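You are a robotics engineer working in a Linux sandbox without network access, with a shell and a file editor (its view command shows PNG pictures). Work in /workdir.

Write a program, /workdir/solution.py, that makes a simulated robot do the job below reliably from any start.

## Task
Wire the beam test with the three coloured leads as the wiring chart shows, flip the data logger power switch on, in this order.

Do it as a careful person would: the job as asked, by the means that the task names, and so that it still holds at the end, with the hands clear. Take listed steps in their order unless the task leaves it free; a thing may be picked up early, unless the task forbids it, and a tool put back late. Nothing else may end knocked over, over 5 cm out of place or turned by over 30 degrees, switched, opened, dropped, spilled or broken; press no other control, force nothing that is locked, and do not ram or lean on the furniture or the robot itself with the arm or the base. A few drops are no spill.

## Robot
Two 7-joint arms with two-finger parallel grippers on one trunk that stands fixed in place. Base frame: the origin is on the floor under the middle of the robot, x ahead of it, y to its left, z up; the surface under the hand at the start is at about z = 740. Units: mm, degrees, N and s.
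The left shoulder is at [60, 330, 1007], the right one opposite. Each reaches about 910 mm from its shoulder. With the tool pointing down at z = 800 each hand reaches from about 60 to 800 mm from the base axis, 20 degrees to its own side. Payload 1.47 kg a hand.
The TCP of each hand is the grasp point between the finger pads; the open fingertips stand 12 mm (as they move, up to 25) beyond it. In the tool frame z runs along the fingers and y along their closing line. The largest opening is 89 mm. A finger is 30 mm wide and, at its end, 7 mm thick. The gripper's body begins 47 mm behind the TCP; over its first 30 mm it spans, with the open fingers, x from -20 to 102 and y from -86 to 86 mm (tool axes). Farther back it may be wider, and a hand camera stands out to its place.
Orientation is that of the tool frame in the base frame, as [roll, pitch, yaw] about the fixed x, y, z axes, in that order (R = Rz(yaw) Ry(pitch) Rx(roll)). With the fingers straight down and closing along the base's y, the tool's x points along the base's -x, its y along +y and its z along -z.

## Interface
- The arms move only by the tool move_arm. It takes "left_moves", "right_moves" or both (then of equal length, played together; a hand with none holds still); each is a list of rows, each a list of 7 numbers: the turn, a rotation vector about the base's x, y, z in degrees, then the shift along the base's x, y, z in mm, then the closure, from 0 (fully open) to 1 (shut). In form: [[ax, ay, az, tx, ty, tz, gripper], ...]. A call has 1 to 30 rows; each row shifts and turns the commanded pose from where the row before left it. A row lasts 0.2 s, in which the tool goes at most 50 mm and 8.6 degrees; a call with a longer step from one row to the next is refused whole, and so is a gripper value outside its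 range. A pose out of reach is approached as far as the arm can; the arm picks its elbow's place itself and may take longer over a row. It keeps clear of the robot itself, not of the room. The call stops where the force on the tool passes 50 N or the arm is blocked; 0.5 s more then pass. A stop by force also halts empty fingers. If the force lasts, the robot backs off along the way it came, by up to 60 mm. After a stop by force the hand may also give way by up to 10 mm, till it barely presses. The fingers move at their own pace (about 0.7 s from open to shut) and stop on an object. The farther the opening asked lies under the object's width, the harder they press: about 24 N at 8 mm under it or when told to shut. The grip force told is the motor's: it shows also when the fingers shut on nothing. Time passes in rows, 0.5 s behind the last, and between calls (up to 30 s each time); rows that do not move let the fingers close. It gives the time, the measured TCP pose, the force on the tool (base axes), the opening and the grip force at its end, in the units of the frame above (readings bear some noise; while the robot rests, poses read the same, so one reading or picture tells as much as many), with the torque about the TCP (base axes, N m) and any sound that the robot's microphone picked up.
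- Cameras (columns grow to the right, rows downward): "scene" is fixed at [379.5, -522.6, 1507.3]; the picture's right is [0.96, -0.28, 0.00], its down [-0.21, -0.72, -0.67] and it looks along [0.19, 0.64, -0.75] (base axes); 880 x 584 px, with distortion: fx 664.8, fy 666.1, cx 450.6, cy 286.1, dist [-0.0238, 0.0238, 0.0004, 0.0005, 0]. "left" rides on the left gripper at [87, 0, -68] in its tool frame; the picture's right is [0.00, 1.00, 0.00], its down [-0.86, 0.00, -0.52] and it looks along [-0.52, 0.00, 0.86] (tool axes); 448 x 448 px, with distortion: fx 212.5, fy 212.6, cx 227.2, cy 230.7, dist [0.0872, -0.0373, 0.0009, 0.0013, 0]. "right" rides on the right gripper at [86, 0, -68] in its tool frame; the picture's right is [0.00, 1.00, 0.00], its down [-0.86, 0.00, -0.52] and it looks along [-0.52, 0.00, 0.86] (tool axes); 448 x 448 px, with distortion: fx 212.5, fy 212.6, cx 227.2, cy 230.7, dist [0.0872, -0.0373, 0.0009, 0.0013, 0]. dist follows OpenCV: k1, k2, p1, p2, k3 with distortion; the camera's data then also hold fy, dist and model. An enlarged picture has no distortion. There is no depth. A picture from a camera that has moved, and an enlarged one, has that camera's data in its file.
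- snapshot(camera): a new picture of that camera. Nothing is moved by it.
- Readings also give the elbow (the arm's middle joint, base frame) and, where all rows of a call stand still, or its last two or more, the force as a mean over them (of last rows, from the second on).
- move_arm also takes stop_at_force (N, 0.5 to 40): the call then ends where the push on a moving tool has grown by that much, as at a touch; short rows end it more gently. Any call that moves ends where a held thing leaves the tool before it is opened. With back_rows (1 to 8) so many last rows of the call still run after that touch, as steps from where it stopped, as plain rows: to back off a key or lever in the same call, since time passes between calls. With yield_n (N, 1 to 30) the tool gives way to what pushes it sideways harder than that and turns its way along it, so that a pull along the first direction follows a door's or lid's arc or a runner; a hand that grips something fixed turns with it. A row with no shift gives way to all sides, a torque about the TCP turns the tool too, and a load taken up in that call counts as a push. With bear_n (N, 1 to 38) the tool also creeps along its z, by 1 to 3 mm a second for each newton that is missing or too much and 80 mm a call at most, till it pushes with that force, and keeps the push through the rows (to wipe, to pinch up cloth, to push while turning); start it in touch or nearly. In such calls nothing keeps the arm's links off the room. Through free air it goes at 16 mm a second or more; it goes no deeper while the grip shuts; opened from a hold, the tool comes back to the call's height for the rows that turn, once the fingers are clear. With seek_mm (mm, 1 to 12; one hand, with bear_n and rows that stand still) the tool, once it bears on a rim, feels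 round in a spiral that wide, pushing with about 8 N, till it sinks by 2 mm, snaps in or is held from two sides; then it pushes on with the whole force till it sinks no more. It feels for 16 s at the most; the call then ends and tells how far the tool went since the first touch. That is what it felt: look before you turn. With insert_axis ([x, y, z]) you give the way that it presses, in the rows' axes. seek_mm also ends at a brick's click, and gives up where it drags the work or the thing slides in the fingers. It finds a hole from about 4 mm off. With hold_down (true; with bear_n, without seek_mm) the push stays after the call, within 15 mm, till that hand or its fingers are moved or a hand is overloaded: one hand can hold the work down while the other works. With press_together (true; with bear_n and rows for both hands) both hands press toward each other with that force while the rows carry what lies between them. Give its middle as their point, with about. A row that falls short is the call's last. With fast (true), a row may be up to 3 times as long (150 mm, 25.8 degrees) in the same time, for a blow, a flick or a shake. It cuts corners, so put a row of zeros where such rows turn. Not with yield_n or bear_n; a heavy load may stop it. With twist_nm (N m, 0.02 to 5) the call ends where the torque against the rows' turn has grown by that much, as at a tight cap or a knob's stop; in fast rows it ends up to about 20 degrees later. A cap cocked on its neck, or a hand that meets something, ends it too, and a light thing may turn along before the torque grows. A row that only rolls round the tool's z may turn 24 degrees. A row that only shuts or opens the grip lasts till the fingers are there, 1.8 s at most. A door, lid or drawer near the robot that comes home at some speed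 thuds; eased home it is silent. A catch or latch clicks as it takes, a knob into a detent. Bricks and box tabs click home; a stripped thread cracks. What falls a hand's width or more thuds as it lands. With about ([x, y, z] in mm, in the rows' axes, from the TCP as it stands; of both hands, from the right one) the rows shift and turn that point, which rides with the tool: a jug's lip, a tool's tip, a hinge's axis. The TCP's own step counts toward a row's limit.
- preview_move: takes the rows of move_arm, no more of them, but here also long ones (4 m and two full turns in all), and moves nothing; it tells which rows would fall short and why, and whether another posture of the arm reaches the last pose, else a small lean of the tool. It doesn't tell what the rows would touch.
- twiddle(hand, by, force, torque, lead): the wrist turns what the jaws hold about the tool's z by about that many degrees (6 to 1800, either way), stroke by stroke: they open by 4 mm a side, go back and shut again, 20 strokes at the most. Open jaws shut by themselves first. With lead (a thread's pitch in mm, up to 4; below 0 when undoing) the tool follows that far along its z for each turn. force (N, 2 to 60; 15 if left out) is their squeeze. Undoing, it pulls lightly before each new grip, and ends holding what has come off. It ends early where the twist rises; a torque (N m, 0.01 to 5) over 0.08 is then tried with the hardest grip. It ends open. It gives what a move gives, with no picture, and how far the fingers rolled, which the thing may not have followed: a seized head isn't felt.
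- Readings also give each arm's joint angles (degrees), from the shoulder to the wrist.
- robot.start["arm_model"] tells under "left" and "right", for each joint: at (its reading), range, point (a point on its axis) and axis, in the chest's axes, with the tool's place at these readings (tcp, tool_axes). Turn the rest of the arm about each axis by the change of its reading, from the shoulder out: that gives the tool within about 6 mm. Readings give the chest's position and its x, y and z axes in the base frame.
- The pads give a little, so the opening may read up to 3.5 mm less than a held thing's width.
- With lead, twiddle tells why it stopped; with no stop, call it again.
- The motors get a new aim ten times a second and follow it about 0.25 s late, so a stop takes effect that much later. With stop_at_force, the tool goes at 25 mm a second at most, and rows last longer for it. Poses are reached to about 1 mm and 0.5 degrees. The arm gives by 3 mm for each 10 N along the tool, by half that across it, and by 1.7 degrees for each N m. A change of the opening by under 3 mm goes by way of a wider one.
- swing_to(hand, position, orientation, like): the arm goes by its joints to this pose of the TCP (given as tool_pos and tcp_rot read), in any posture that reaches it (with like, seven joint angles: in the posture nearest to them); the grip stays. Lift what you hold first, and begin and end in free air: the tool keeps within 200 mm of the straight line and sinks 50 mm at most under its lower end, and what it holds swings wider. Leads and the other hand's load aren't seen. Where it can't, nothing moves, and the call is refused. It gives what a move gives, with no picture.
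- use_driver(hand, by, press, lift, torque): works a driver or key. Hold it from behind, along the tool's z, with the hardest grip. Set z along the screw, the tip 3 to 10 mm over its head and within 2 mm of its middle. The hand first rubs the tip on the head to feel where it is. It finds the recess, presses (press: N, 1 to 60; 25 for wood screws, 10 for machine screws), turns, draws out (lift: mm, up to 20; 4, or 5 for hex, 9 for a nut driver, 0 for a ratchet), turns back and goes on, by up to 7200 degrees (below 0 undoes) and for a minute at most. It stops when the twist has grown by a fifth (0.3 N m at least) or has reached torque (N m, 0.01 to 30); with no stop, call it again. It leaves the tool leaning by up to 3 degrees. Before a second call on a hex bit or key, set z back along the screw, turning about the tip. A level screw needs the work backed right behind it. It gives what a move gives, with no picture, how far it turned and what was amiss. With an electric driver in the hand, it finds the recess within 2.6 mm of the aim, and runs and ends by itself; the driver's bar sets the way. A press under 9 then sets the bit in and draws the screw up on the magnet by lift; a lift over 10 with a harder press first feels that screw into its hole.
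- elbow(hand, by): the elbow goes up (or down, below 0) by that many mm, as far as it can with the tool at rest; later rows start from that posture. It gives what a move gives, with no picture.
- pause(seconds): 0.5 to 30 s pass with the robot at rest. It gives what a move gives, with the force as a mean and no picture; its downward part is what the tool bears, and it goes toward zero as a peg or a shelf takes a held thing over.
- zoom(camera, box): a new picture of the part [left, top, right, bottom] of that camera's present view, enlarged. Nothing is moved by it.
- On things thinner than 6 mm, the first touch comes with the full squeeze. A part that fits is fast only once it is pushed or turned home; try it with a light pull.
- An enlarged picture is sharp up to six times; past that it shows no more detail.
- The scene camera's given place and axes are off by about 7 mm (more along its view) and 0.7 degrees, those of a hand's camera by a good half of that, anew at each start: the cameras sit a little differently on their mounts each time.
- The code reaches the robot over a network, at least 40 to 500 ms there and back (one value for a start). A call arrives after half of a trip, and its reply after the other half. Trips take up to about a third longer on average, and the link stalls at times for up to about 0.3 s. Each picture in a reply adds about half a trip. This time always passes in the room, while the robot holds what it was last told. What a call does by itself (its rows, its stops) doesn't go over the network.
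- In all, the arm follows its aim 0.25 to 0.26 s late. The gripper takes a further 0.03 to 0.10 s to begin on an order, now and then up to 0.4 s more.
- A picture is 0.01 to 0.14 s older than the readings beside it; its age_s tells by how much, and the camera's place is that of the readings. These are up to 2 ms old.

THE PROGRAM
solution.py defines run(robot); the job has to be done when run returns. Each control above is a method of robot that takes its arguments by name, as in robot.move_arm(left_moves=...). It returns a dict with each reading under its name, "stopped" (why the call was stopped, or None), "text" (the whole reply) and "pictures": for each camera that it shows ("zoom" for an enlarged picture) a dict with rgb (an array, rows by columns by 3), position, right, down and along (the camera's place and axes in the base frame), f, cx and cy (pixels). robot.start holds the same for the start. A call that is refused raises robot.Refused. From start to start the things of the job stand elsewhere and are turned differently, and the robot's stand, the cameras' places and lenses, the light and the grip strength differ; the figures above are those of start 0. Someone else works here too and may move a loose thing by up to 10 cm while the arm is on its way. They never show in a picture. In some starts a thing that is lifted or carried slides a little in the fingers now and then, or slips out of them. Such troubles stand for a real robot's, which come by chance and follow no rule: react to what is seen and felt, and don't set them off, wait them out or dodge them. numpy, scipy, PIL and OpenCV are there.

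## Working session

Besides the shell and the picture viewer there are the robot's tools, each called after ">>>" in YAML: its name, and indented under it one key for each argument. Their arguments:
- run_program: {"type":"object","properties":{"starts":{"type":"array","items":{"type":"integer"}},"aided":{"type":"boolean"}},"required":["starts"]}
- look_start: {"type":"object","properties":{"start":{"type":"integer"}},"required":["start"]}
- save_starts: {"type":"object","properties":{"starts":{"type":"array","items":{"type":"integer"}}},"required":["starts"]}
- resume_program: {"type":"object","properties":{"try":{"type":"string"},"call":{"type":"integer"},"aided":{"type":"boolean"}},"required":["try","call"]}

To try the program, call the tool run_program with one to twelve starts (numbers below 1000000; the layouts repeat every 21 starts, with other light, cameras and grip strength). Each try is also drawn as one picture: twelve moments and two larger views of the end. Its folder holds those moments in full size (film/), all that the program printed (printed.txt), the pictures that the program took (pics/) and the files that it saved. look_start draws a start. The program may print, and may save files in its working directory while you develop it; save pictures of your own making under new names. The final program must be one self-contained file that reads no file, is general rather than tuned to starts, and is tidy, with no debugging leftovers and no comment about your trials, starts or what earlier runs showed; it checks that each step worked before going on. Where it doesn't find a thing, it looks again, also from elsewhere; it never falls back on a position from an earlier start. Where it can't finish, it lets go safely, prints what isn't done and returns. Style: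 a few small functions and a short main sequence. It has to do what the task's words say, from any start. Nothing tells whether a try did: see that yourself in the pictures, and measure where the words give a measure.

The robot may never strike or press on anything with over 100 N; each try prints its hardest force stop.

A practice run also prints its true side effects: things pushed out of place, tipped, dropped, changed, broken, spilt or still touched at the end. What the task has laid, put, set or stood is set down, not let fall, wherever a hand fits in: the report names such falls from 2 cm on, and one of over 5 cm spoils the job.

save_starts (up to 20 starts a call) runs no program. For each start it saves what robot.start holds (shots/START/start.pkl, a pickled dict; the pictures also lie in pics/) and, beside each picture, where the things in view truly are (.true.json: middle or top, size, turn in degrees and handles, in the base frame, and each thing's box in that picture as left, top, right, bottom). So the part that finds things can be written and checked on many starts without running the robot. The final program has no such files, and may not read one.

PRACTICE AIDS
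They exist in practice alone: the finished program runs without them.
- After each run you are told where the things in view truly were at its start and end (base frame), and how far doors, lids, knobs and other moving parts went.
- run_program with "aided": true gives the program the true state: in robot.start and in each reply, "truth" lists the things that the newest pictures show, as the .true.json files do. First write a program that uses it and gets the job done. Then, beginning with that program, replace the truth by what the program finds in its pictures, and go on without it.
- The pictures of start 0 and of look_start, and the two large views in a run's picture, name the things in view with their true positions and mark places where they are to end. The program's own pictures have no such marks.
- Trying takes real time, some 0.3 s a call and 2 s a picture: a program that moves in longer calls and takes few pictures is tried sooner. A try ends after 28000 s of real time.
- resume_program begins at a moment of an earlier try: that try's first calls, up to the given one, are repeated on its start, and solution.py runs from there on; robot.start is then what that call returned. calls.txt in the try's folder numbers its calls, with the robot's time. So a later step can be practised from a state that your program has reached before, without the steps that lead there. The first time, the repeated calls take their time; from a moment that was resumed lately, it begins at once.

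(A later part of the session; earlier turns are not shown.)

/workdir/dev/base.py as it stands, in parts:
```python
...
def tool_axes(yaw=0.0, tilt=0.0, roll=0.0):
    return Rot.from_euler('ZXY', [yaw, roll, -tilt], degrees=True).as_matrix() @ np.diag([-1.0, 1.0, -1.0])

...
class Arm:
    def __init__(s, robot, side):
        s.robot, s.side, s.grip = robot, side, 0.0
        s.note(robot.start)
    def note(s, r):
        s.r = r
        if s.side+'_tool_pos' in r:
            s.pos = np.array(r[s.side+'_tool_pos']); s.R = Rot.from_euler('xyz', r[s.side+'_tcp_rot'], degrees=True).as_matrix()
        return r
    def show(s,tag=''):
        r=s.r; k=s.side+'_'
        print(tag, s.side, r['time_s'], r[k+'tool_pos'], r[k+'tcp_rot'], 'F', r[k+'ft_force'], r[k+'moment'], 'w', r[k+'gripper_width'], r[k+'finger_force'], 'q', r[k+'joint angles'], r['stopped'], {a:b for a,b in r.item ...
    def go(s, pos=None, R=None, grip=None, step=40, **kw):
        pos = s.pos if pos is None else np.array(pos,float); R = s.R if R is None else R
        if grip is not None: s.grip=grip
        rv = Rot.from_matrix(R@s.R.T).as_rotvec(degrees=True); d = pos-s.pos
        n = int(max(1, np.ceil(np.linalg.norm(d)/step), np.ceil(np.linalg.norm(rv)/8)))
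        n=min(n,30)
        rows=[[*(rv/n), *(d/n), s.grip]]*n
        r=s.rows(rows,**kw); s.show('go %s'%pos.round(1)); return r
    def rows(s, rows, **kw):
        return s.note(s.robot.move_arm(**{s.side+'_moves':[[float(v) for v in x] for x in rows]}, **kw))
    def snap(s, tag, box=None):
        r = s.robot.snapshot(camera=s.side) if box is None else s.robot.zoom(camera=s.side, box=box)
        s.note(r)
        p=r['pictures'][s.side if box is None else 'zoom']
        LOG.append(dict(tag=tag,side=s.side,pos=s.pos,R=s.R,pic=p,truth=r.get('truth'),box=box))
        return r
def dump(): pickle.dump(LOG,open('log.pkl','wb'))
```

>>> run_program:
  starts: [0]
  aided: true

```text
start 0: the program ran to its end; ended at 42 s after 30 calls; force stops 0; side effects: none; picture: runs/003_start0/film.png
truly, at the start (base frame, mm): red signal lead middle [625.0, 235.0, 755.0]; red plug middle [637.0, 362.0, 759.0], turned -38.0 degrees; red plug middle [638.0, 108.0, 759.0], turned -142.0 degrees; blue signal lead middle [625.0, -105.0, 755.0]; blue plug middle [637.0, 22.0, 759.0], turned -38.0 degrees; blue plug middle [638.0, -232.0, 759.0], turned -142.0 degrees; yellow signal lead middle [546.0, 62.0, 754.0]; yellow plug middle [555.0, 311.0, 759.0], turned 0.0 degrees; yellow plug middle [555.0, -181.0, 759.0], turned 180.0 degrees; data logger power switch middle [686.0, -195.0, 783.0], turned to -0.0 degrees (shut 0.0, open 44.0); beam test board middle [640.0, 65.0, 813.0], turned -90.0 degrees
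truly, at the end (base frame, mm): red signal lead middle [625.0, 235.0, 755.0]; red plug middle [637.0, 362.0, 759.0], turned -38.0 degrees; red plug middle [638.0, 108.0, 759.0], turned -142.0 degrees; blue signal lead middle [625.0, -105.0, 755.0]; blue plug middle [637.0, 22.0, 759.0], turned -38.0 degrees; blue plug middle [638.0, -232.0, 759.0], turned -142.0 degrees; yellow signal lead middle [546.0, 62.0, 754.0]; yellow plug middle [555.0, 311.0, 759.0], turned 0.0 degrees; data logger power switch middle [686.0, -195.0, 783.0], turned to -0.0 degrees (shut 0.0, open 44.0); beam test board middle [640.0, 65.0, 813.0], turned -90.0 degrees; wiring chart middle [890.0, 90.0, 873.0], turned -91.0 degrees
truly, parts that move: data logger power switch turns from 0 (shut) to 44 (open) degrees: -0 at the start, -0 to -0 on the way, -0 at the end
44.9 0.1 q [24.2, 19.3, -12.8, 117.3, -20.0, 49.7, -64.1] None {"left joints allow a turn about the tool's z of": [120.0, -290.0]}
go [560. 311. 900.] left 19.2 [560.5, 310.2, 900.5] [179.8, 20.0, -180.0] F [-0.1, -0.6, -0.6] [-0.03, -0.03, 0.04] w 44.9 0.1 q [10.8, 0.0, -8.4, 136.2, -2.5, 23.9, -175.4] None {"left joints allow a turn about the tool's z of": [0.0, -350.0]}
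go [560. 100. 900.] left 20.2 [560.6, 310.4, 901.2] [179.8, 20.0, -179.9] F [-0.4, 0.0, 0.4] [0.01, -0.04, 0.02] w 44.9 0.0 q [10.8, -0.1, -8.4, 136.2, -2.7, 23.9, -175.2] None {'left hand out of reach, approached as far as the arm can': 'row 1 (row 1: joint 7 at its end (1 is at the shoulder); short by 17.0 mm and 8.0 degrees)', "left joints allow a turn about the tool's z of": [0.0, -350.0]}
go [ 450.  300. 1000.] left 22.0 [449.0, 303.0, 1000.4] [-179.9, 20.2, 179.8] F [0.1, -0.5, 0.0] [-0.02, 0.01, 0.0] w 88.8 0.1 q [12.8, -31.8, -7.6, 147.1, -8.2, 44.7, -169.6] None {"left joints allow a turn about the tool's z of": [50.0, -360.0]}
go [560. -50. 900.] right 24.4 [557.7, -50.8, 900.1] [-180.0, 19.9, 179.8] F [0.6, 0.4, -0.1] [0.01, 0.0, 0.01] w 88.8 0.0 q [54.0, 14.3, -23.2, 118.1, -9.3, 32.2, -140.5] None {"right joints allow a turn about the tool's z of": [360.0, -40.0]}
go [600.  20. 950.] right 27.3 [601.6, 20.6, 948.4] [-179.9, 50.1, -179.8] F [0.9, 1.0, 0.1] [0.0, -0.01, 0.01] w 88.8 0.0 q [81.2, 24.7, -50.1, 114.0, -52.5, 14.5, -92.1] None {"right joints allow a turn about the tool's z of": [350.0, -90.0]}
go [ 620. -190.  830.] right 30.4 [621.2, -190.4, 829.9] [179.8, 20.0, -179.9] F [-0.1, 0.3, 0.1] [-0.05, -0.02, -0.01] w 88.8 0.0 q [21.9, 21.3, -7.5, 121.2, -7.2, 18.5, -158.3] None {"right joints allow a turn about the tool's z of": [360.0, -50.0]}
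go [ 555. -160.  830.] right 34.5 [555.1, -160.5, 832.6] [-179.7, 19.9, 90.1] F [0.3, -0.2, 0.0] [0.03, 0.0, 0.01] w 44.1 0.0 q [54.7, 29.8, -33.1, 106.0, -2.7, 56.9, -64.4] None {"right joints allow a turn about the tool's z of": [280.0, -120.0]}
go [ 555. -160.  900.] right 39.0 [553.6, -160.1, 899.1] [179.7, 20.2, 180.0] F [0.2, 0.2, 0.1] [0.02, 0.0, 0.01] w 44.1 0.0 q [42.7, 4.5, -22.6, 130.9, -11.2, 26.4, -150.3] None {"right joints allow a turn about the tool's z of": [360.0, -20.0]}
go [620.   0. 900.] right 41.7 [621.2, -1.2, 901.2] [-179.6, 20.0, -120.0] F [-0.3, 0.1, 0.3] [0.0, 0.0, 0.03] w 44.1 0.1 q [-27.9, 72.0, 88.6, 92.6, -74.0, 68.0, -175.4] None {"right joints allow a turn about the tool's z of": [360.0, 0.0]}
```

```bash
cd /workdir; ls runs/003_start0 runs/003_start0/pics; head -c 6500 runs/003_start0/printed.txt; head -5 runs/003_start0/calls.txt
```

```text
runs/003_start0:
calls.txt
film
film.png
log.pkl
pics
printed.txt
solution.py

runs/003_start0/pics:
000_left.json
000_left.png
000_right.json
000_right.png
000_scene.json
000_scene.png
002_left.json
002_left.png
003_zoom.json
003_zoom.png
005_left.json
005_left.png
008_left.json
008_left.png
009_zoom.json
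009_zoom.png
016_left.json
016_left.png
017_zoom.json
017_zoom.png
024_right.json
024_right.png
026_right.json
026_right.png
029_right.json
029_right.png
030_zoom.json
030_zoom.png
032_right.json
032_right.png
036_zoom.json
036_zoom.png
go [560. 250. 900.] left 1.9 [558.2, 248.2, 898.7] [179.8, 19.7, 179.9] F [-0.7, -0.5, 0.4] [0.0, -0.01, -0.01] w 88.8 0.1 q [33.3, 1.2, -23.5, 135.0, -7.2, 24.7, -164.0] None {"left joints allow a turn about the tool's z of": [10.0, -340.0]}
time_s: 1.9
left_tool_pos: [558.2, 248.2, 898.7]
left_tcp_rot: [179.8, 19.7, 179.9]
left_ft_force: [-0.7, -0.5, 0.4]
left_moment: [0.0, -0.01, -0.01]
left_gripper_width: 88.8
left_finger_force: 0.1
left_joint angles: [33.3, 1.2, -23.5, 135.0, -7.2, 24.7, -164.0]
left_elbow: [116.2, 317.1, 1300.2]
right_tool_pos: [362.4, -148.1, 1102.7]
right_tcp_rot: [-180.0, 0.0, 180.0]
right_ft_force: [0.5, 1.0, -0.1]
right_moment: [0.0, 0.02, -0.02]
right_gripper_width: 88.8
right_finger_force: 0.1
right_joint angles: [57.4, -25.8, -19.9, 117.7, -8.6, 86.7, -140.2]
right_elbow: [30.3, -408.9, 1292.7]
left joints allow a turn about the tool's z of: [10.0, -340.0]
chest position: [-0.0, -0.1, 1007.0]
chest axes: [[1.0, 0.0, 0.0], [0.0, 1.0, 0.0], [0.0, 0.0, 1.0]] []
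taken ['stopped', 'text', 'taken', 'truth', 'pictures'] ['left']
2.04 times; it has an f, cx and cy of its own {'position': array([453.5, 248.7, 933.4]), 'right': array([0.    , 1.    , 0.0025]), 'down': array([ 0.6279, -0.002 ,  0.7783]), 'along': array([ 0.7783,  0.0016, -0.6279]), 'f': 433.6, 'cx': 230.5, 'cy': 237.2, 'age_s': 0.084, 'rgb': (448, 448, 3)}
go [640. 250. 820.] left 4.5 [642.7, 251.5, 816.0] [-180.0, 20.1, 180.0] F [-0.1, 0.7, -0.1] [-0.03, -0.01, 0.03] w 26.4 0.1 q [16.8, 24.4, -8.7, 119.7, 1.1, 16.3, -171.4] None {"left joints allow a turn about the tool's z of": [50.0, -360.0]}
go [642.7 251.5 816. ] left 6.2 [642.8, 251.1, 816.1] [-180.0, 20.2, 180.0] F [-0.1, 0.2, 0.2] [0.02, 0.02, -0.02] w 14.7 0.0 q [16.8, 24.4, -8.6, 119.7, 1.1, 16.2, -171.5] None {"left joints allow a turn about the tool's z of": [50.0, -360.0]}
zero left 8.2 [642.8, 251.1, 816.2] [-180.0, 20.2, 180.0] F [0.9, 1.0, -0.7] [0.01, -0.02, 0.01] w 14.7 0.1 q [16.8, 24.4, -8.6, 119.7, 1.1, 16.2, -171.5] None {"left joints allow a turn about the tool's z of": [50.0, -360.0]}
zero left 9.2 [642.8, 251.1, 816.2] [-180.0, 20.2, 180.0] F [-0.9, -0.1, 0.0] [-0.03, 0.0, -0.03] w 14.7 0.0 q [16.8, 24.4, -8.6, 119.7, 1.1, 16.2, -171.5] None {"left joints allow a turn about the tool's z of": [50.0, -360.0]}
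zero left 10.2 [642.8, 251.1, 816.2] [-180.0, 20.2, 180.0] F [-0.2, 0.6, 0.3] [0.03, 0.03, 0.03] w 14.7 0.0 q [16.8, 24.4, -8.6, 119.7, 1.1, 16.2, -171.5] None {"left joints allow a turn about the tool's z of": [50.0, -360.0]}
go [560. 311. 830.] left 11.8 [559.0, 315.3, 835.0] [180.0, 20.3, -180.0] F [-1.0, 0.1, 0.4] [0.0, 0.03, 0.0] w 44.9 0.0 q [-1.6, 8.4, 3.0, 139.4, -4.1, 11.9, -174.8] None {"left joints allow a turn about the tool's z of": [0.0, -360.0]}
go [555. 290. 830.] left 15.0 [555.8, 285.8, 830.5] [-179.8, 19.7, -89.8] F [0.2, -0.3, 0.4] [0.02, -0.01, 0.0] w 44.9 0.1 q [24.2, 19.3, -12.8, 117.3, -20.0, 49.7, -64.1] None {"left joints allow a turn about the tool's z of": [120.0, -290.0]}
go [560. 311. 900.] left 19.2 [560.5, 310.2, 900.5] [179.8, 20.0, -180.0] F [-0.1, -0.6, -0.6] [-0.03, -0.03, 0.04] w 44.9 0.1 q [10.8, 0.0, -8.4, 136.2, -2.5, 23.9, -175.4] None {"left joints allow a turn about the tool's z of": [0.0, -350.0]}
go [560. 100. 900.] left 20.2 [560.6, 310.4, 901.2] [179.8, 20.0, -179.9] F [-0.4, 0.0, 0.4] [0.01, -0.04, 0.02] w 44.9 0.0 q [10.8, -0.1, -8.4, 136.2, -2.7, 23.9, -175.2] None {'left hand out of reach, approached as far as the arm can': 'row 1 (row 1: joint 7 at its end (1 is at the shoulder); short by 17.0 mm and 8.0 degrees)', "left joints allow a turn about the tool's z of": [0.0, -350.0]}
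go [ 450.  300. 1000.] left 22.0 [449.0, 303.0, 1000.4] [-179.9, 20.2, 179.8] F [0.1, -0.5, 0.0] [-0.02, 0.01, 0.0] w 88.8 0.1 q [12.8, -31.8, -7.6, 147.1, -8.2, 44.7, -169.6] None {"left joints allow a turn about the tool's z of": [50.0, -360.0]}
go [560. -50. 900.] right 24.4 [557.7, -50.8, 900.1] [-180.0, 19.9, 179.8] F [0.6, 0.4, -0.1] [0.01, 0.0, 0.01] w 88.8 0.0 q [54.0, 14.3, -23.2, 118.1, -9.3, 32.2, -140.5] None {"right joints allow a turn about the tool's z of": [360.0, -40.0]}
go [600.  20. 950.] right 27.3 [601.6, 20.6, 948.4] [-179.9, 50.1, -179.8] F [0.9, 1.0, 0.1] [0.0, -0.01, 0.01] w 88.8 0.0 q [81.2, 24.7, -50.1, 114.0, -52.5, 14.5, -92.1] None {"right joints allow a turn about the tool's z of": [350.0, -90.0]}
go [ 620. -190.  830.] right 30.4 [621.2, -190.4, 829.9] [179.8, 20.0, -179.9] F [-0.1, 0.3, 0.1] [-0.05, -0.02, -0.01] w 88.8 0.0 q [21.9, 21.3, -7.5, 121.2, -7.2, 18.5, -158.3] None {"right joints allow a turn about the tool's z of": [360.0, -50.0]}
go [ 555. -160.  830.] right 34.5 [555.1, -160.5, 832.6] [-179.7, 19.9, 90.1] F [0.3, -0.2, 0.0] [0.03, 0.0, 0.01] w 44.1 0.0 q [54.7, 29.8, -33.1, 106.0, -2.7, 56.9, -64.4] None {"right joints allow a turn about the tool's z of": [280.0, -120.0]}
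go [ 555. -160.  900.] right 39.0 [553.6, -160.1, 899.1] [179.7, 20.2, 180.0] F [0.2, 0.2, 0.1] [0.02, 0.0, 0.01] w 44.1 0.0 q [42.7, 4.5, -22.6, 130.9, -11.2, 26.4, -150.3] None {"right joints allow a turn about the tool's z of": [360.0, -20.0]}
go [620.   0. 900.] right 41.7 [621.2, -1.2, 901.2] [-179.6, 20.0, -120.0] F [-0.3, 0.1, 0.3] [0.0, 0.0, 0.03] w 44.1 0.1 q [-27.9, 72.0, 88.6, 92.6, -74.0, 68.0, -175.4] None {"right joints allow a turn about the tool's z of": [360.0, 0.0]}
1 1.9 s move_arm
2 2.2 s snapshot
3 2.7 s zoom
4 4.5 s move_arm
5 4.8 s snapshot
```

View /workdir/runs/003_start0/film.png

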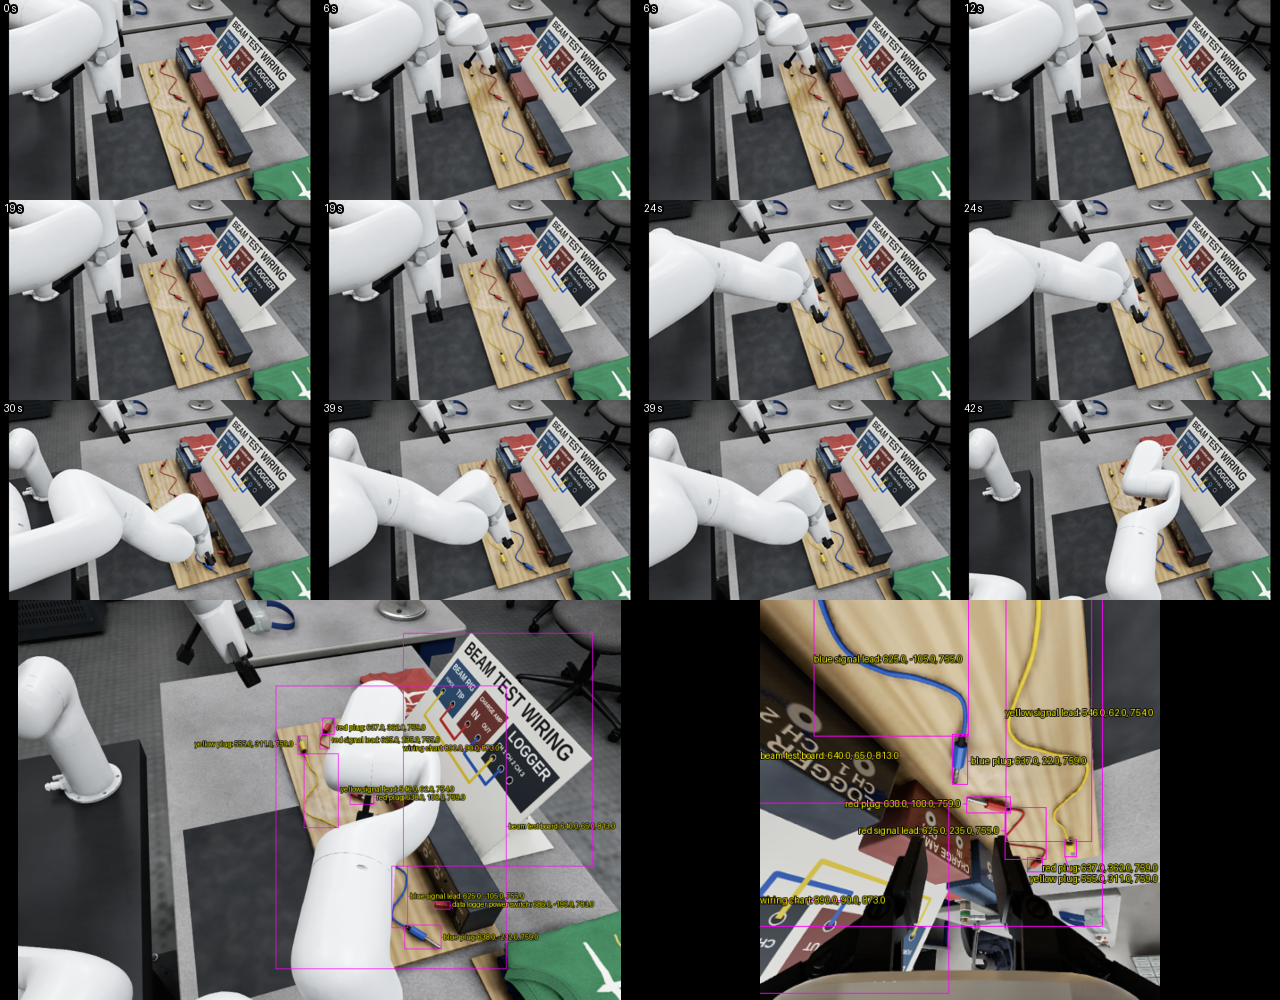

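```bash
cd /workdir; cat > dev/mont.py <<'EOF'
import sys,cv2,numpy as np,os
def mont(ims,cols,out,names=None,size=448):
    t=[]
    for i,im in enumerate(ims):
        h,w=im.shape[:2]; s=size/max(h,w)
        c=np.zeros((size,size,3),np.uint8); r=cv2.resize(im,(int(w*s),int(h*s)),interpolation=cv2.INTER_AREA if s<1 else cv2.INTER_CUBIC); c[:r.shape[0],:r.shape[1]]=r
        if names: cv2.putText(c,str(names[i]),(4,14),0,0.45,(0,255,0),1)
        t.append(c)
    while len(t)%cols: t.append(np.zeros_like(t[0]))
    cv2.imwrite(out,np.vstack([np.hstack(t[i:i+cols]) for i in range(0,len(t),cols)]))
if __name__=='__main__':
    fs=sys.argv[3:]
    mont([cv2.imread(f)[::-1,::-1] if cv2.imread(f).shape[1]<=448 else cv2.imread(f) for f in fs],int(sys.argv[1]),'/tmp/m.png',[os.path.basename(f) for f in fs],int(sys.argv[2]))
EOF
python3 dev/mont.py 4 448 $(ls runs/003_start0/pics/*.png | grep -v 000_); python3 -c "
import pickle
L=pickle.load(open('runs/003_start0/log.pkl','rb'))
for l in L: print(l['tag'],l['box'],l['pic']['f'],l['pic']['cx'],l['pic']['cy'],l['pic']['position'],[t['name'] for t in l['truth'] or [] if 'plug' not in t['name'] and 'lead' not in t['name']])
"
```

```text
a None 212.5 227.2 230.7 [453.5 248.8 933.4] ['data logger power switch', 'beam test board', 'wiring chart', 'red t-shirt']
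b [112, 112, 336, 336] 433.6 230.5 237.2 [453.5 248.7 933.4] ['data logger power switch', 'beam test board', 'wiring chart', 'red t-shirt']
c None 212.5 227.2 230.7 [537.7 251.3 850.7] ['data logger power switch', 'beam test board', 'wiring chart', 'red t-shirt']
c None 212.5 227.2 230.7 [537.7 251.3 850.7] ['data logger power switch', 'beam test board', 'wiring chart', 'red t-shirt']
b [149, 149, 299, 299] 641.0 233.6 243.7 [537.7 251.2 850.7] ['data logger power switch', 'beam test board', 'wiring chart', 'red t-shirt']
d None 212.5 227.2 230.7 [555.4 181.8 865.7] ['data logger power switch', 'beam test board', 'red t-shirt', 'wiring chart']
b [149, 99, 299, 249] 641.0 233.6 390.1 [555.3 181.9 865.8] ['data logger power switch', 'beam test board', 'red t-shirt', 'wiring chart']
e None 212.5 227.2 230.7 [453.6 -51.2 934. ] ['data logger power switch', 'beam test board', 'wiring chart']
e None 212.5 227.2 230.7 [494.5  20.  925.1] ['data logger power switch', 'beam test board', 'wiring chart']
e None 212.5 227.2 230.7 [ 516.9 -191.5  864.2] ['data logger power switch', 'beam test board', 'folded blue t-shirt', 'green t-shirt', 'folded blue t-shirt', 'shirt board', 'wiring chart']
b [112, 112, 336, 336] 433.6 230.5 237.2 [ 517.  -191.5  864.2] ['data logger power switch', 'beam test board', 'folded blue t-shirt', 'green t-shirt', 'folded blue t-shirt', 'shirt board', 'wiring chart']
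d None 212.5 227.2 230.7 [555.7 -56.5 865.9] ['data logger power switch', 'beam test board', 'folded blue t-shirt', 'green t-shirt', 'folded blue t-shirt', 'shirt board', 'wiring chart']
```

View /tmp/m.png

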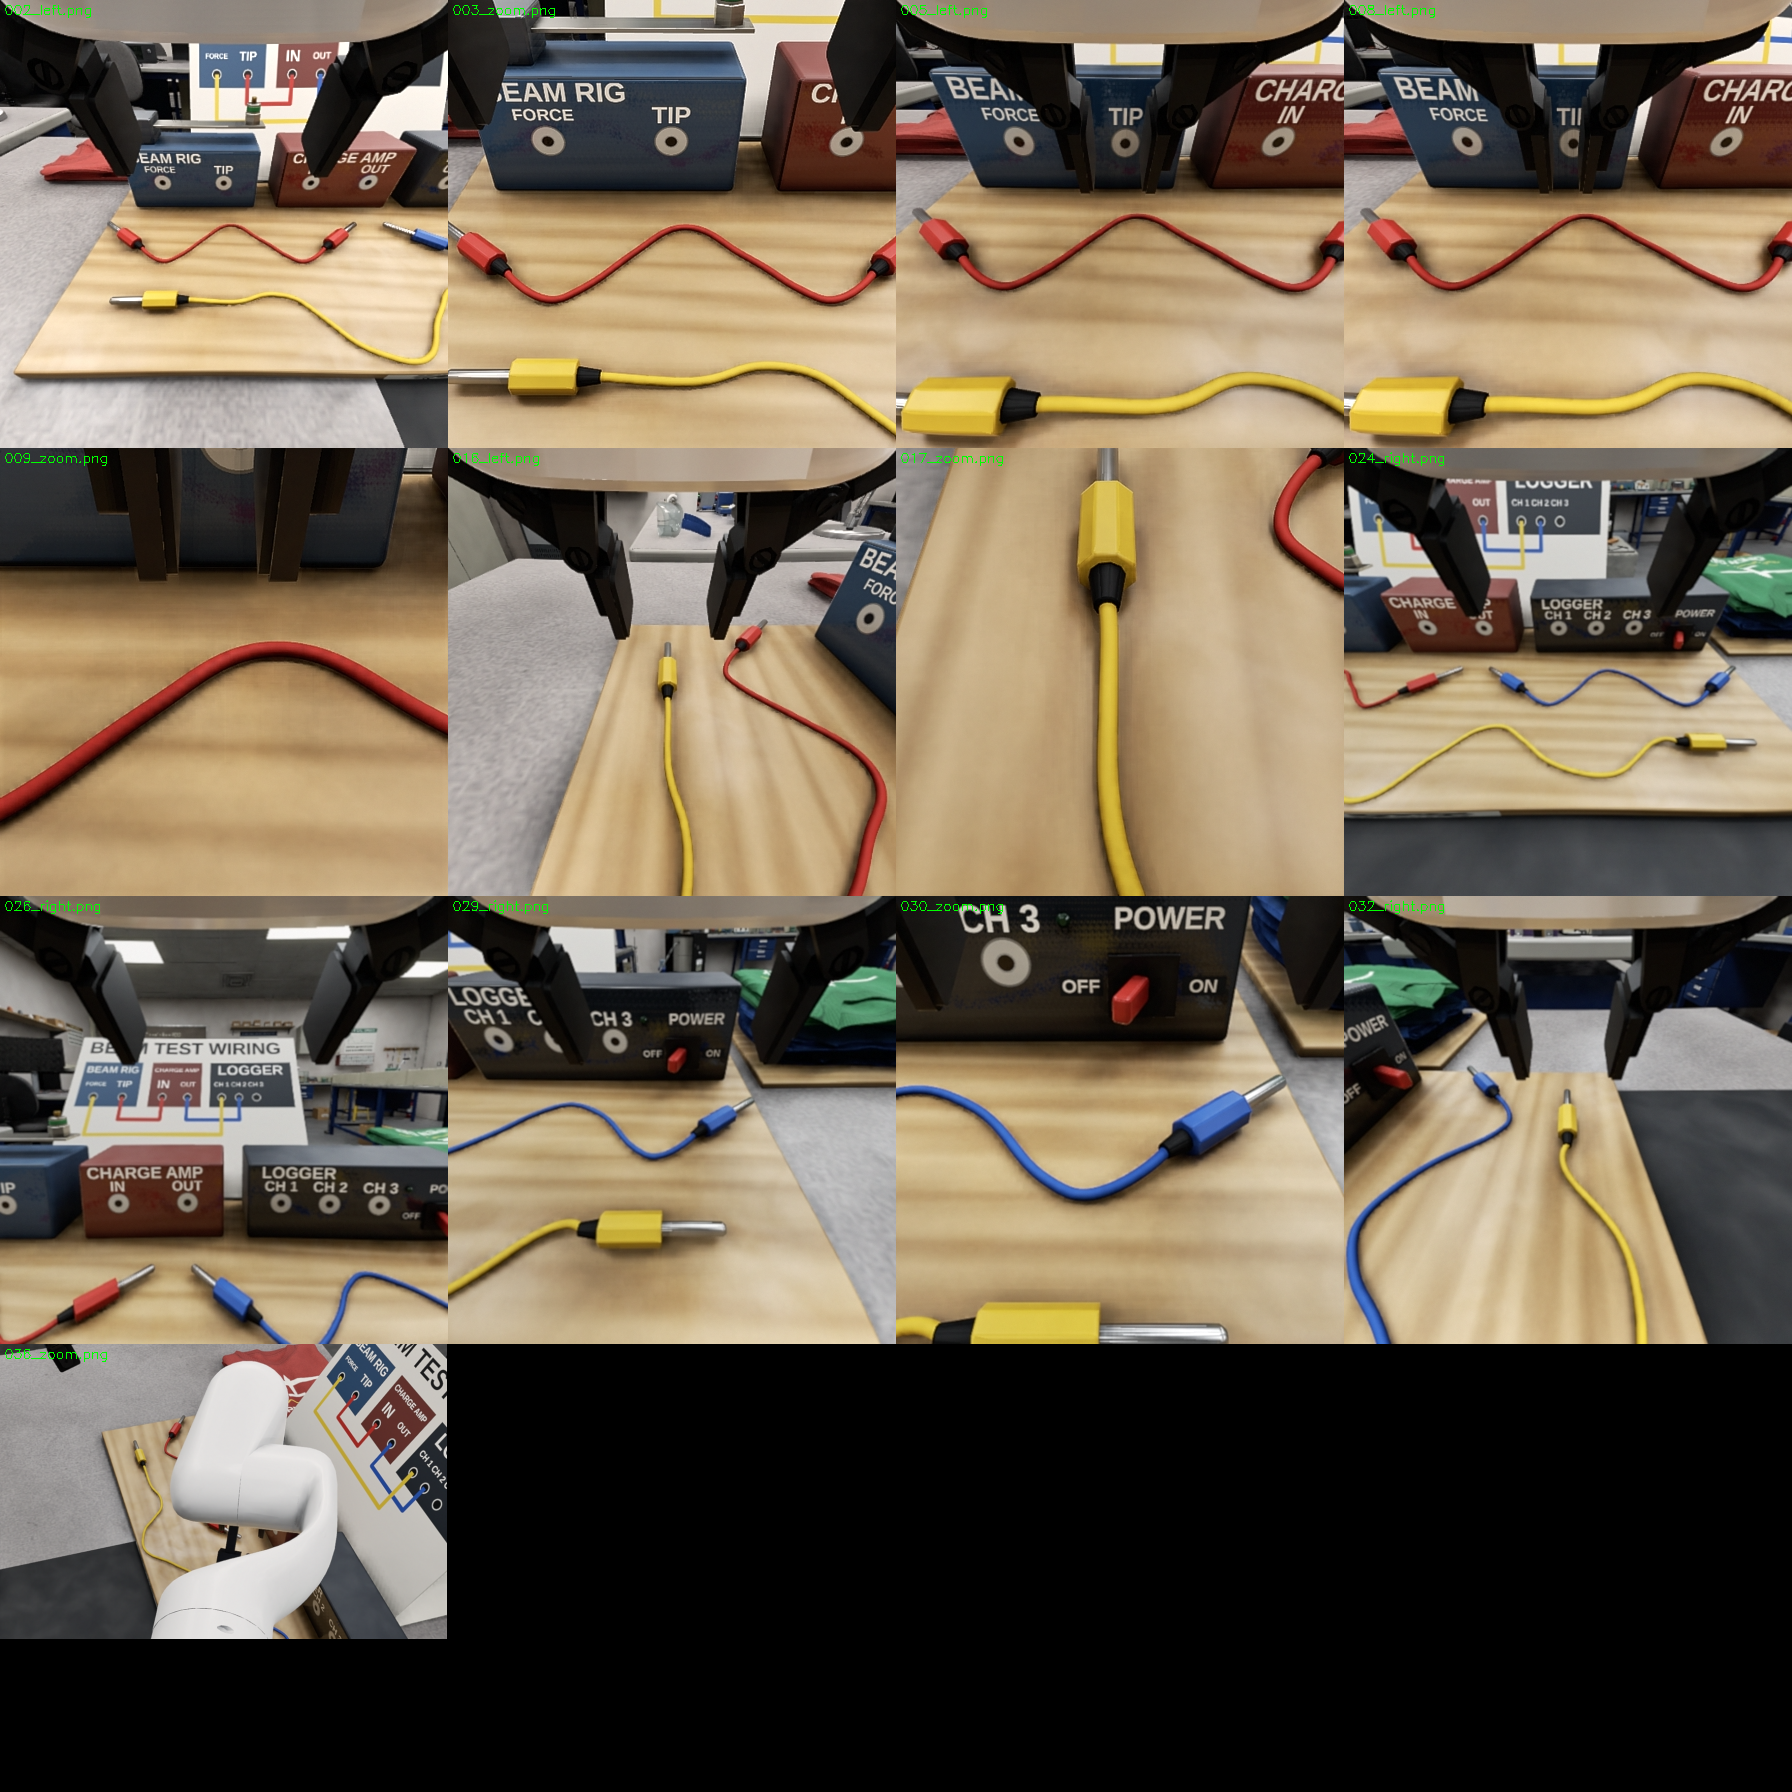

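```bash
cd /workdir; cat > dev/kin.py <<'EOF'
import pickle,numpy as np
from scipy.spatial.transform import Rotation as Rot
from scipy.optimize import least_squares
from base import tool_axes
D=pickle.load(open('/workdir/shots/0/start.pkl','rb')); AM=D['arm_model']
def fk(side,q):
    m=AM[side]; R=np.eye(3); t=np.array([0,0,1007.]); pts=[]
    Rs=Rot.from_rotvec(np.array(m['axis'])*np.radians(np.array(q)-m['at'])[:,None]).as_matrix()
    for Ri,p in zip(Rs,np.array(m['point'])):
        pts.append(R@p+t); t=t+R@(p-Ri@p); R=R@Ri
    return R@m['tcp']+t,R@np.array(m['tool_axes']).T,pts
def ik(side,p,R,q0,w=1e-3):
    lo,hi=np.array(AM[side]['range']).T
    def f(q):
        a,B,_=fk(side,q); return np.r_[a-p,5*Rot.from_matrix(B@R.T).as_rotvec(degrees=True),w*(q-q0)]
    s=least_squares(f,np.clip(q0,lo+3,hi-3),bounds=(lo+2,hi-2),max_nfev=60)
    return s.x,np.linalg.norm(s.fun[:6])
if __name__=='__main__':
    q0=np.array([-20,50,60,100,-60,50,-120.])
    for tilt in (0,10,20,28):
        print('tilt',tilt)
        for x,y in ((680,370),(680,300),(680,180),(680,0),(680,-100),(630,400),(630,160),(630,60),(630,0),(630,-80),(550,300),(550,0)):
            s=''
            for yaw in range(-105,121,15):
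                q,e=ik('left',np.array([x,y,790]),tool_axes(yaw,tilt),q0); s+=' %4d'%yaw if e<1 else '    .'
            q,e=ik('left',np.array([x,y,790]),tool_axes(0,tilt),q0)
            print(x,'%4d'%y,s,q.round())
EOF
cd dev; python3 kin.py
```

```text
tilt 0
680  370     .    .    .    .    .    .  -15    0   15   30   45   60   75   90  105  120 [ -39.   53.   49.   86.  -44.   61. -160.]
680  300     .    .    .    .    .  -30  -15    0   15   30   45   60   75   90  105  120 [ -33.   54.   51.   86.  -45.   62. -152.]
680  180     .    .    .    .    .  -30  -15    0   15   30   45   60   75   90  105  120 [ -21.   58.   52.   80.  -48.   65. -142.]
680    0     .    .    .    .    .  -30  -15    0   15   30   45   60   75   90  105  120 [  10.   68.   42.   51.  -41.   73. -137.]
680 -100     .    .    .    .    .    .    .    .    .    .    .    .    .    .    .    . [  35.   78.    0.   23.   -0.   76. -145.]
630  400  -105  -90  -75    .    .    .  -15    0   15   30   45   60   75   90  105  120 [ -50.   48.   53.  100.  -45.   56. -160.]
630  160     .    .    .    .  -45  -30  -15    0   15   30   45   60   75   90  105  120 [ -25.   52.   54.   94.  -48.   60. -136.]
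630   60     .    .    .    .  -45  -30  -15    0   15   30   45   60   75   90  105  120 [ -11.   58.   54.   82.  -50.   65. -129.]
630    0     .    .    .    .  -45  -30  -15    0   15   30   45   60   75   90  105  120 [   0.   60.   49.   72.  -46.   67. -128.]
630  -80     .    .    .    .  -45  -30  -15    0   15   30   45   60   75   90  105  120 [  17.   68.   44.   51.  -43.   73. -129.]
550  300  -105  -90    .    .    .  -30  -15    0   15   30   45   60   75   90  105  120 [ -50.   34.   56.  121.  -40.   46. -149.]
550    0     .    .    .  -60  -45  -30  -15    0   15   30   45   60   75   90  105  120 [ -10.   54.   58.   95.  -51.   61. -117.]
tilt 10
680  370     .    .    .    .    .    .  -15    0   15   30   45   60   75   90  105  120 [ -45.   49.   50.   98.  -50.   46. -154.]
680  300     .    .    .    .    .  -30  -15    0   15   30   45   60   75   90  105  120 [ -39.   50.   52.   98.  -53.   48. -145.]
680  180     .    .    .    .    .  -30  -15    0   15   30   45   60   75   90  105  120 [ -27.   55.   54.   92.  -58.   53. -133.]
680    0     .    .    .    .  -45  -30  -15    0   15   30   45   60   75   90    .    . [   2.   63.   48.   69.  -54.   61. -126.]
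680 -100     .    .    .    .  -45  -30  -15    0    .    .    .    .    .    .    .    . [  24.   78.   48.   32.  -55.   73. -130.]
630  400     .    .  -75    .    .    .  -15    0   15   30   45   60   75   90  105  120 [ -56.   44.   53.  110.  -51.   41. -154.]
630  160     .    .    .    .  -45  -30  -15    0   15   30   45   60   75   90  105  120 [ -30.   49.   56.  104.  -59.   49. -126.]
630   60     .    .    .    .  -45  -30  -15    0   15   30   45   60   75   90  105  120 [ -16.   54.   55.   93.  -60.   55. -119.]
630    0     .    .    .    .  -45  -30  -15    0   15   30   45   60   75   90  105  120 [  -4.   56.   50.   85.  -56.   56. -118.]
630  -80     .    .    .    .  -45  -30  -15    0   15   30   45   60   75    .    .    . [   8.   65.   52.   67.  -60.   65. -117.]
550  300  -105  -90  -75    .    .  -30  -15    0   15   30   45   60   75   90  105  120 [ -56.   31.   58.  129.  -52.   33. -140.]
550    0     .    .    .  -60  -45  -30  -15    0   15   30   45   60   75   90  105  120 [ -12.   50.   58.  103.  -62.   54. -107.]
tilt 20
680  370     .    .    .    .    .    .  -15    0   15   30   45   60   75   90  105  120 [ -49.   47.   49.  107.  -62.   32. -144.]
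680  300     .    .    .    .    .  -30  -15    0   15   30   45   60   75   90  105  120 [ -43.   47.   51.  106.  -66.   35. -134.]
680  180     .    .    .    .    .  -30  -15    0   15   30   45   60   75   90  105  120 [ -29.   51.   52.  101.  -70.   41. -122.]
680    0     .    .    .    .  -45  -30  -15    0   15   30   45   60    .    .    .    . [  -1.   57.   45.   81.  -64.   50. -115.]
680 -100     .    .    .    .  -45  -30  -15    0   15   30    .    .    .    .    .    . [  12.   73.   56.   57.  -75.   64. -115.]
630  400     .    .  -75  -60    .    .  -15    0   15   30   45   60   75   90  105  120 [ -56.   39.   48.  118.  -60.   25. -147.]
630  160     .    .    .    .  -45  -30  -15    0   15   30   45   60   75   90  105  120 [ -31.   45.   53.  111.  -72.   39. -114.]
630   60     .    .    .    .  -45  -30  -15    0   15   30   45   60   75   90  105  120 [ -16.   50.   53.  101.  -72.   46. -108.]
630    0     .    .    .    .  -45  -30  -15    0   15   30   45   60   75   90  105    . [  -6.   52.   49.   93.  -69.   48. -107.]
630  -80     .    .    .  -60  -45  -30  -15    0   15   30   45   60    .    .    .    . [   4.   63.   55.   78.  -75.   59. -105.]
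550  300  -105  -90  -75    .    .  -30  -15    0   15   30   45   60   75   90  105  120 [ -58.   29.   56.  134.  -72.   22. -123.]
550    0  -105    .    .  -60  -45  -30  -15    0   15   30   45   60   75   90  105  120 [-14.  49.  59. 109. -77.  50. -94.]
tilt 28
680  370     .    .    .    .    .    .  -15    0   15   30   45   60   75   90  105  120 [ -50.   45.   47.  110.  -76.   22. -132.]
680  300     .    .    .    .    .  -30  -15    0   15   30   45   60   75   90  105  120 [ -44.   46.   48.  110.  -81.   26. -121.]
680  180     .    .    .    .  -45  -30  -15    0   15   30   45   60   75   90  105    . [ -29.   48.   49.  106.  -83.   34. -109.]
680    0     .    .    .    .  -45  -30  -15    0   15   30   45   60    .    .    .    . [   1.   53.   39.   87.  -73.   41. -104.]
680 -100     .    .    .    .  -45  -30  -15    0   15   30    .    .    .    .    .    . [  11.   68.   51.   66.  -81.   57. -105.]
630  400     .    .  -75  -60    .    .  -15    0   15   30   45   60   75   90  105  120 [ -56.   37.   43.  120.  -77.   14. -132.]
630  160     .  -90  -75    .  -45  -30  -15    0   15   30   45   60   75   90  105  120 [ -29.   41.   48.  115.  -85.   31. -100.]
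630   60     .    .    .    .  -45  -30  -15    0   15   30   45   60   75   90  105    . [-14.  46.  48. 106. -83.  39. -96.]
630    0     .    .    .  -60  -45  -30  -15    0   15   30   45   60   75    .    .    . [ -1.  47.  41.  98. -77.  40. -96.]
630  -80     .    .    .  -60  -45  -30  -15    0   15   30   45   60    .    .    .    . [  4.  60.  52.  84. -83.  54. -95.]
550  300  -105  -90  -75  -60    .  -30  -15    0   15   30   45   60   75   90  105  120 [ -57.   28.   53.  135.  -96.   16. -101.]
550    0  -105  -90    .  -60  -45  -30  -15    0   15   30   45   60   75   90  105  120 [-12.  44.  55. 113. -87.  46. -83.]
```

```bash
cd /workdir; python3 - <<'EOF'
s=open('dev/base.py').read()
s=s.replace("        s.note(robot.start)\n","        s.note(robot.start); s.cp,s.cR=s.pos,s.R\n")
s=s.replace("pos = s.pos if pos is None else np.array(pos,float); R = s.R if R is None else R","pos = s.cp if pos is None else np.array(pos,float); R = s.cR if R is None else R")
s=s.replace("R@s.R.T).as_rotvec(degrees=True); d = pos-s.pos","R@s.cR.T).as_rotvec(degrees=True); d = pos-s.cp")
s=s.replace("r=s.rows(rows,**kw); s.show('go %s'%pos.round(1)); return r","""r=s.rows(rows,**kw); s.cp,s.cR=pos,R
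        s.show('go err %s %s'%((s.pos-pos).round(1),Rot.from_matrix(s.R@R.T).as_rotvec(degrees=True).round(1)))
        if r['stopped'] or any('reach' in k for k in r) or 'bear_n' in kw: s.cp,s.cR=s.pos,s.R
        return r""")
s=s.replace("a not in('text'","'allow' not in a and a not in('text'")
open('dev/base.py','w').write(s)
EOF
cat dev/base.py > solution.py; cat >> solution.py <<'EOF'
def run(robot):
    L,R=Arm(robot,'left'),Arm(robot,'right')
    R.go([420,-300,1000],tool_axes(0,20))
    L.go([450,250,950],tool_axes(0,20))
    for A,sg in((L,1),(R,-1)):
        A.go([520,sg*200,900],tool_axes(0,20))
        A.note(robot.elbow(hand=A.side,by=-80)); A.show('elbow'); print(A.r[A.side+'_elbow'])
        y0=190 if sg>0 else -10
        for p,yaw,tilt,roll in (([520,y0,900],0,30,0),([600,y0,850],0,20,0),([640,y0+50*sg,830],0,20,0),([640,y0-50*sg,830],0,20,0),([600,y0+80*sg,850],-30*sg,20,0),([600,y0-60*sg,850],35*sg,20,0),([600,y0,870],0,25,20),([600,y0,870],0,25,-20),([600,y0,900],0,45,0),([640,y0,900],0,0,0),([600,y0,850],0,20,0)):
            A.go(p,tool_axes(yaw,tilt,roll)); A.snap('cal')
        A.note(robot.pause(seconds=1)); A.show('pause'); A.snap('cal')
        for i in range(4): A.go(A.cp+[0,1,0])
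        for i in range(4): A.go(A.cp+[0,-1,0])
        A.snap('cal')
        A.go([450,300*sg,950],tool_axes(0,20))
    dump()
EOF
```

```text
(no output)
```

>>> run_program:
  starts: [0]
  aided: true

```text
start 0: the program ran to its end; ended at 89 s after 74 calls; force stops 0; side effects: none; picture: runs/004_start0/film.png
truly, at the start (base frame, mm): red signal lead middle [625.0, 235.0, 755.0]; red plug middle [637.0, 362.0, 759.0], turned -38.0 degrees; red plug middle [638.0, 108.0, 759.0], turned -142.0 degrees; blue signal lead middle [625.0, -105.0, 755.0]; blue plug middle [637.0, 22.0, 759.0], turned -38.0 degrees; blue plug middle [638.0, -232.0, 759.0], turned -142.0 degrees; yellow signal lead middle [546.0, 62.0, 754.0]; yellow plug middle [555.0, 311.0, 759.0], turned 0.0 degrees; yellow plug middle [555.0, -181.0, 759.0], turned 180.0 degrees; data logger power switch middle [686.0, -195.0, 783.0], turned to -0.0 degrees (shut 0.0, open 44.0); beam test board middle [640.0, 65.0, 813.0], turned -90.0 degrees
truly, at the end (base frame, mm): red signal lead middle [625.0, 235.0, 755.0]; red plug middle [637.0, 362.0, 759.0], turned -38.0 degrees; red plug middle [638.0, 108.0, 759.0], turned -142.0 degrees; blue signal lead middle [625.0, -105.0, 755.0]; blue plug middle [637.0, 22.0, 759.0], turned -38.0 degrees; blue plug middle [638.0, -232.0, 759.0], turned -142.0 degrees; yellow signal lead middle [546.0, 62.0, 754.0]; yellow plug middle [555.0, 311.0, 759.0], turned 0.0 degrees; yellow plug middle [555.0, -181.0, 759.0], turned 180.0 degrees; data logger power switch middle [686.0, -195.0, 783.0], turned to -0.0 degrees (shut 0.0, open 44.0); beam test board middle [640.0, 65.0, 813.0], turned -90.0 degrees; folded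 blue t-shirt middle [842.0, -399.0, 779.0], turned 91.0 degrees; green t-shirt middle [860.0, -399.0, 801.0], its own corners (two of the hem, then the upper outer ends) [[740.0, -423.0, 802.0], [742.0, -358.0, 799.0], [828.0, -329.0, 799.0], [827.0, -472.0, 801.0]], the middle of its top edge [734.0, -402.0, 797.0], 27% lying open; folded blue t-shirt middle [849.0, -404.0, 758.0], turned 89.0 degrees
truly, parts that move: data logger power switch turns from 0 (shut) to 44 (open) degrees: -0 at the start, -0 to -0 on the way, -0 at the end
01, 0.0] w 88.8 0.0 q [150.1, -70.1, -90.4, 116.0, -117.6, 80.0, -87.5] None {}
go err [ 0.2 -1.8 -1. ] [-0.   0.2  0.2] right 72.5 [640.2, -11.8, 899.0] [180.0, -0.2, -179.8] F [0.5, -1.6, -0.6] [-0.01, 0.07, 0.0] w 88.8 0.1 q [173.2, -76.8, -86.3, 61.8, -79.9, 99.5, -124.0] None {}
go err [ 1.4 -1.4 -0.4] [-0.2 -0.1 -0.2] right 74.5 [601.4, -11.4, 849.6] [-179.8, 20.1, 179.9] F [0.1, 0.6, -0.4] [-0.05, -0.03, -0.02] w 88.8 0.2 q [156.0, -77.8, -89.5, 99.9, -97.6, 83.9, -102.7] None {}
pause right 76.8 [601.7, -11.1, 849.9] [-179.8, 20.0, 179.9] F [0.4, -0.2, 1.3] [-0.04, 0.05, 0.05] w 88.8 0.0 q [156.1, -77.9, -89.5, 99.7, -97.5, 83.9, -102.8] None {}
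go err [ 1.3 -0.4 -0.2] [-0.2  0.  -0.2] right 78.3 [601.3, -9.4, 849.8] [-179.8, 20.0, 179.9] F [-0.6, 0.2, 0.6] [-0.02, -0.01, -0.02] w 88.8 0.1 q [156.4, -77.8, -89.5, 99.5, -97.5, 83.9, -102.7] None {}
go err [ 1.5 -0.2 -0.1] [-0.2  0.  -0.2] right 79.4 [601.5, -8.2, 849.9] [-179.8, 20.0, 179.9] F [0.7, 1.0, 0.4] [0.03, -0.02, 0.0] w 88.8 0.1 q [156.6, -77.8, -89.6, 99.3, -97.5, 83.9, -102.7] None {}
go err [ 1.6 -0.5 -1.3] [-0.2  0.  -0.2] right 80.4 [601.6, -7.5, 848.7] [-179.8, 20.0, 179.9] F [0.5, 0.7, -0.8] [0.01, -0.02, 0.0] w 88.8 0.1 q [156.8, -77.9, -89.7, 99.2, -97.5, 83.9, -102.7] None {}
go err [ 1.9 -0.6 -0.3] [-0.2  0.  -0.2] right 81.4 [601.9, -6.6, 849.7] [-179.8, 20.0, 179.9] F [-0.5, 0.3, 0.1] [-0.04, 0.0, 0.0] w 88.8 0.1 q [157.0, -77.8, -89.6, 98.9, -97.5, 83.9, -102.8] None {}
go err [ 1.4 -0.9 -0.3] [-0.2  0.  -0.2] right 82.5 [601.4, -7.9, 849.7] [-179.8, 20.0, 179.9] F [-0.1, 0.0, -0.1] [0.01, -0.01, 0.0] w 88.8 0.1 q [156.7, -77.8, -89.6, 99.3, -97.4, 83.9, -102.7] None {}
go err [ 1.3 -1.  -0.2] [-0.2  0.  -0.2] right 83.5 [601.3, -9.0, 849.8] [-179.8, 20.0, 179.9] F [-0.1, -0.8, 0.2] [0.02, -0.02, -0.03] w 88.8 0.0 q [156.5, -77.8, -89.6, 99.5, -97.4, 83.9, -102.7] None {}
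go err [ 2.  -1.6 -0.3] [-0.2  0.  -0.2] right 84.5 [602.0, -10.6, 849.7] [-179.8, 20.0, 179.9] F [-0.5, -1.3, -0.3] [0.01, -0.03, 0.0] w 88.8 0.1 q [156.2, -77.8, -89.6, 99.5, -97.4, 83.8, -102.9] None {}
go err [ 1.8 -1.4 -0.4] [-0.2  0.  -0.2] right 85.6 [601.8, -11.4, 849.6] [-179.8, 20.0, 179.9] F [0.2, 0.1, 0.1] [0.03, 0.01, 0.01] w 88.8 0.1 q [156.0, -77.8, -89.6, 99.8, -97.4, 83.8, -102.8] None {}
go err [ 3.7 -1.2  0.3] [-0.1 -0.1 -0.1] right 88.8 [453.7, -301.2, 950.3] [-179.9, 20.1, 179.9] F [0.1, -0.5, 0.4] [-0.02, 0.06, 0.02] w 88.8 0.1 q [92.2, -85.8, -59.7, 144.8, -79.9, 93.3, -121.0] None {}
```

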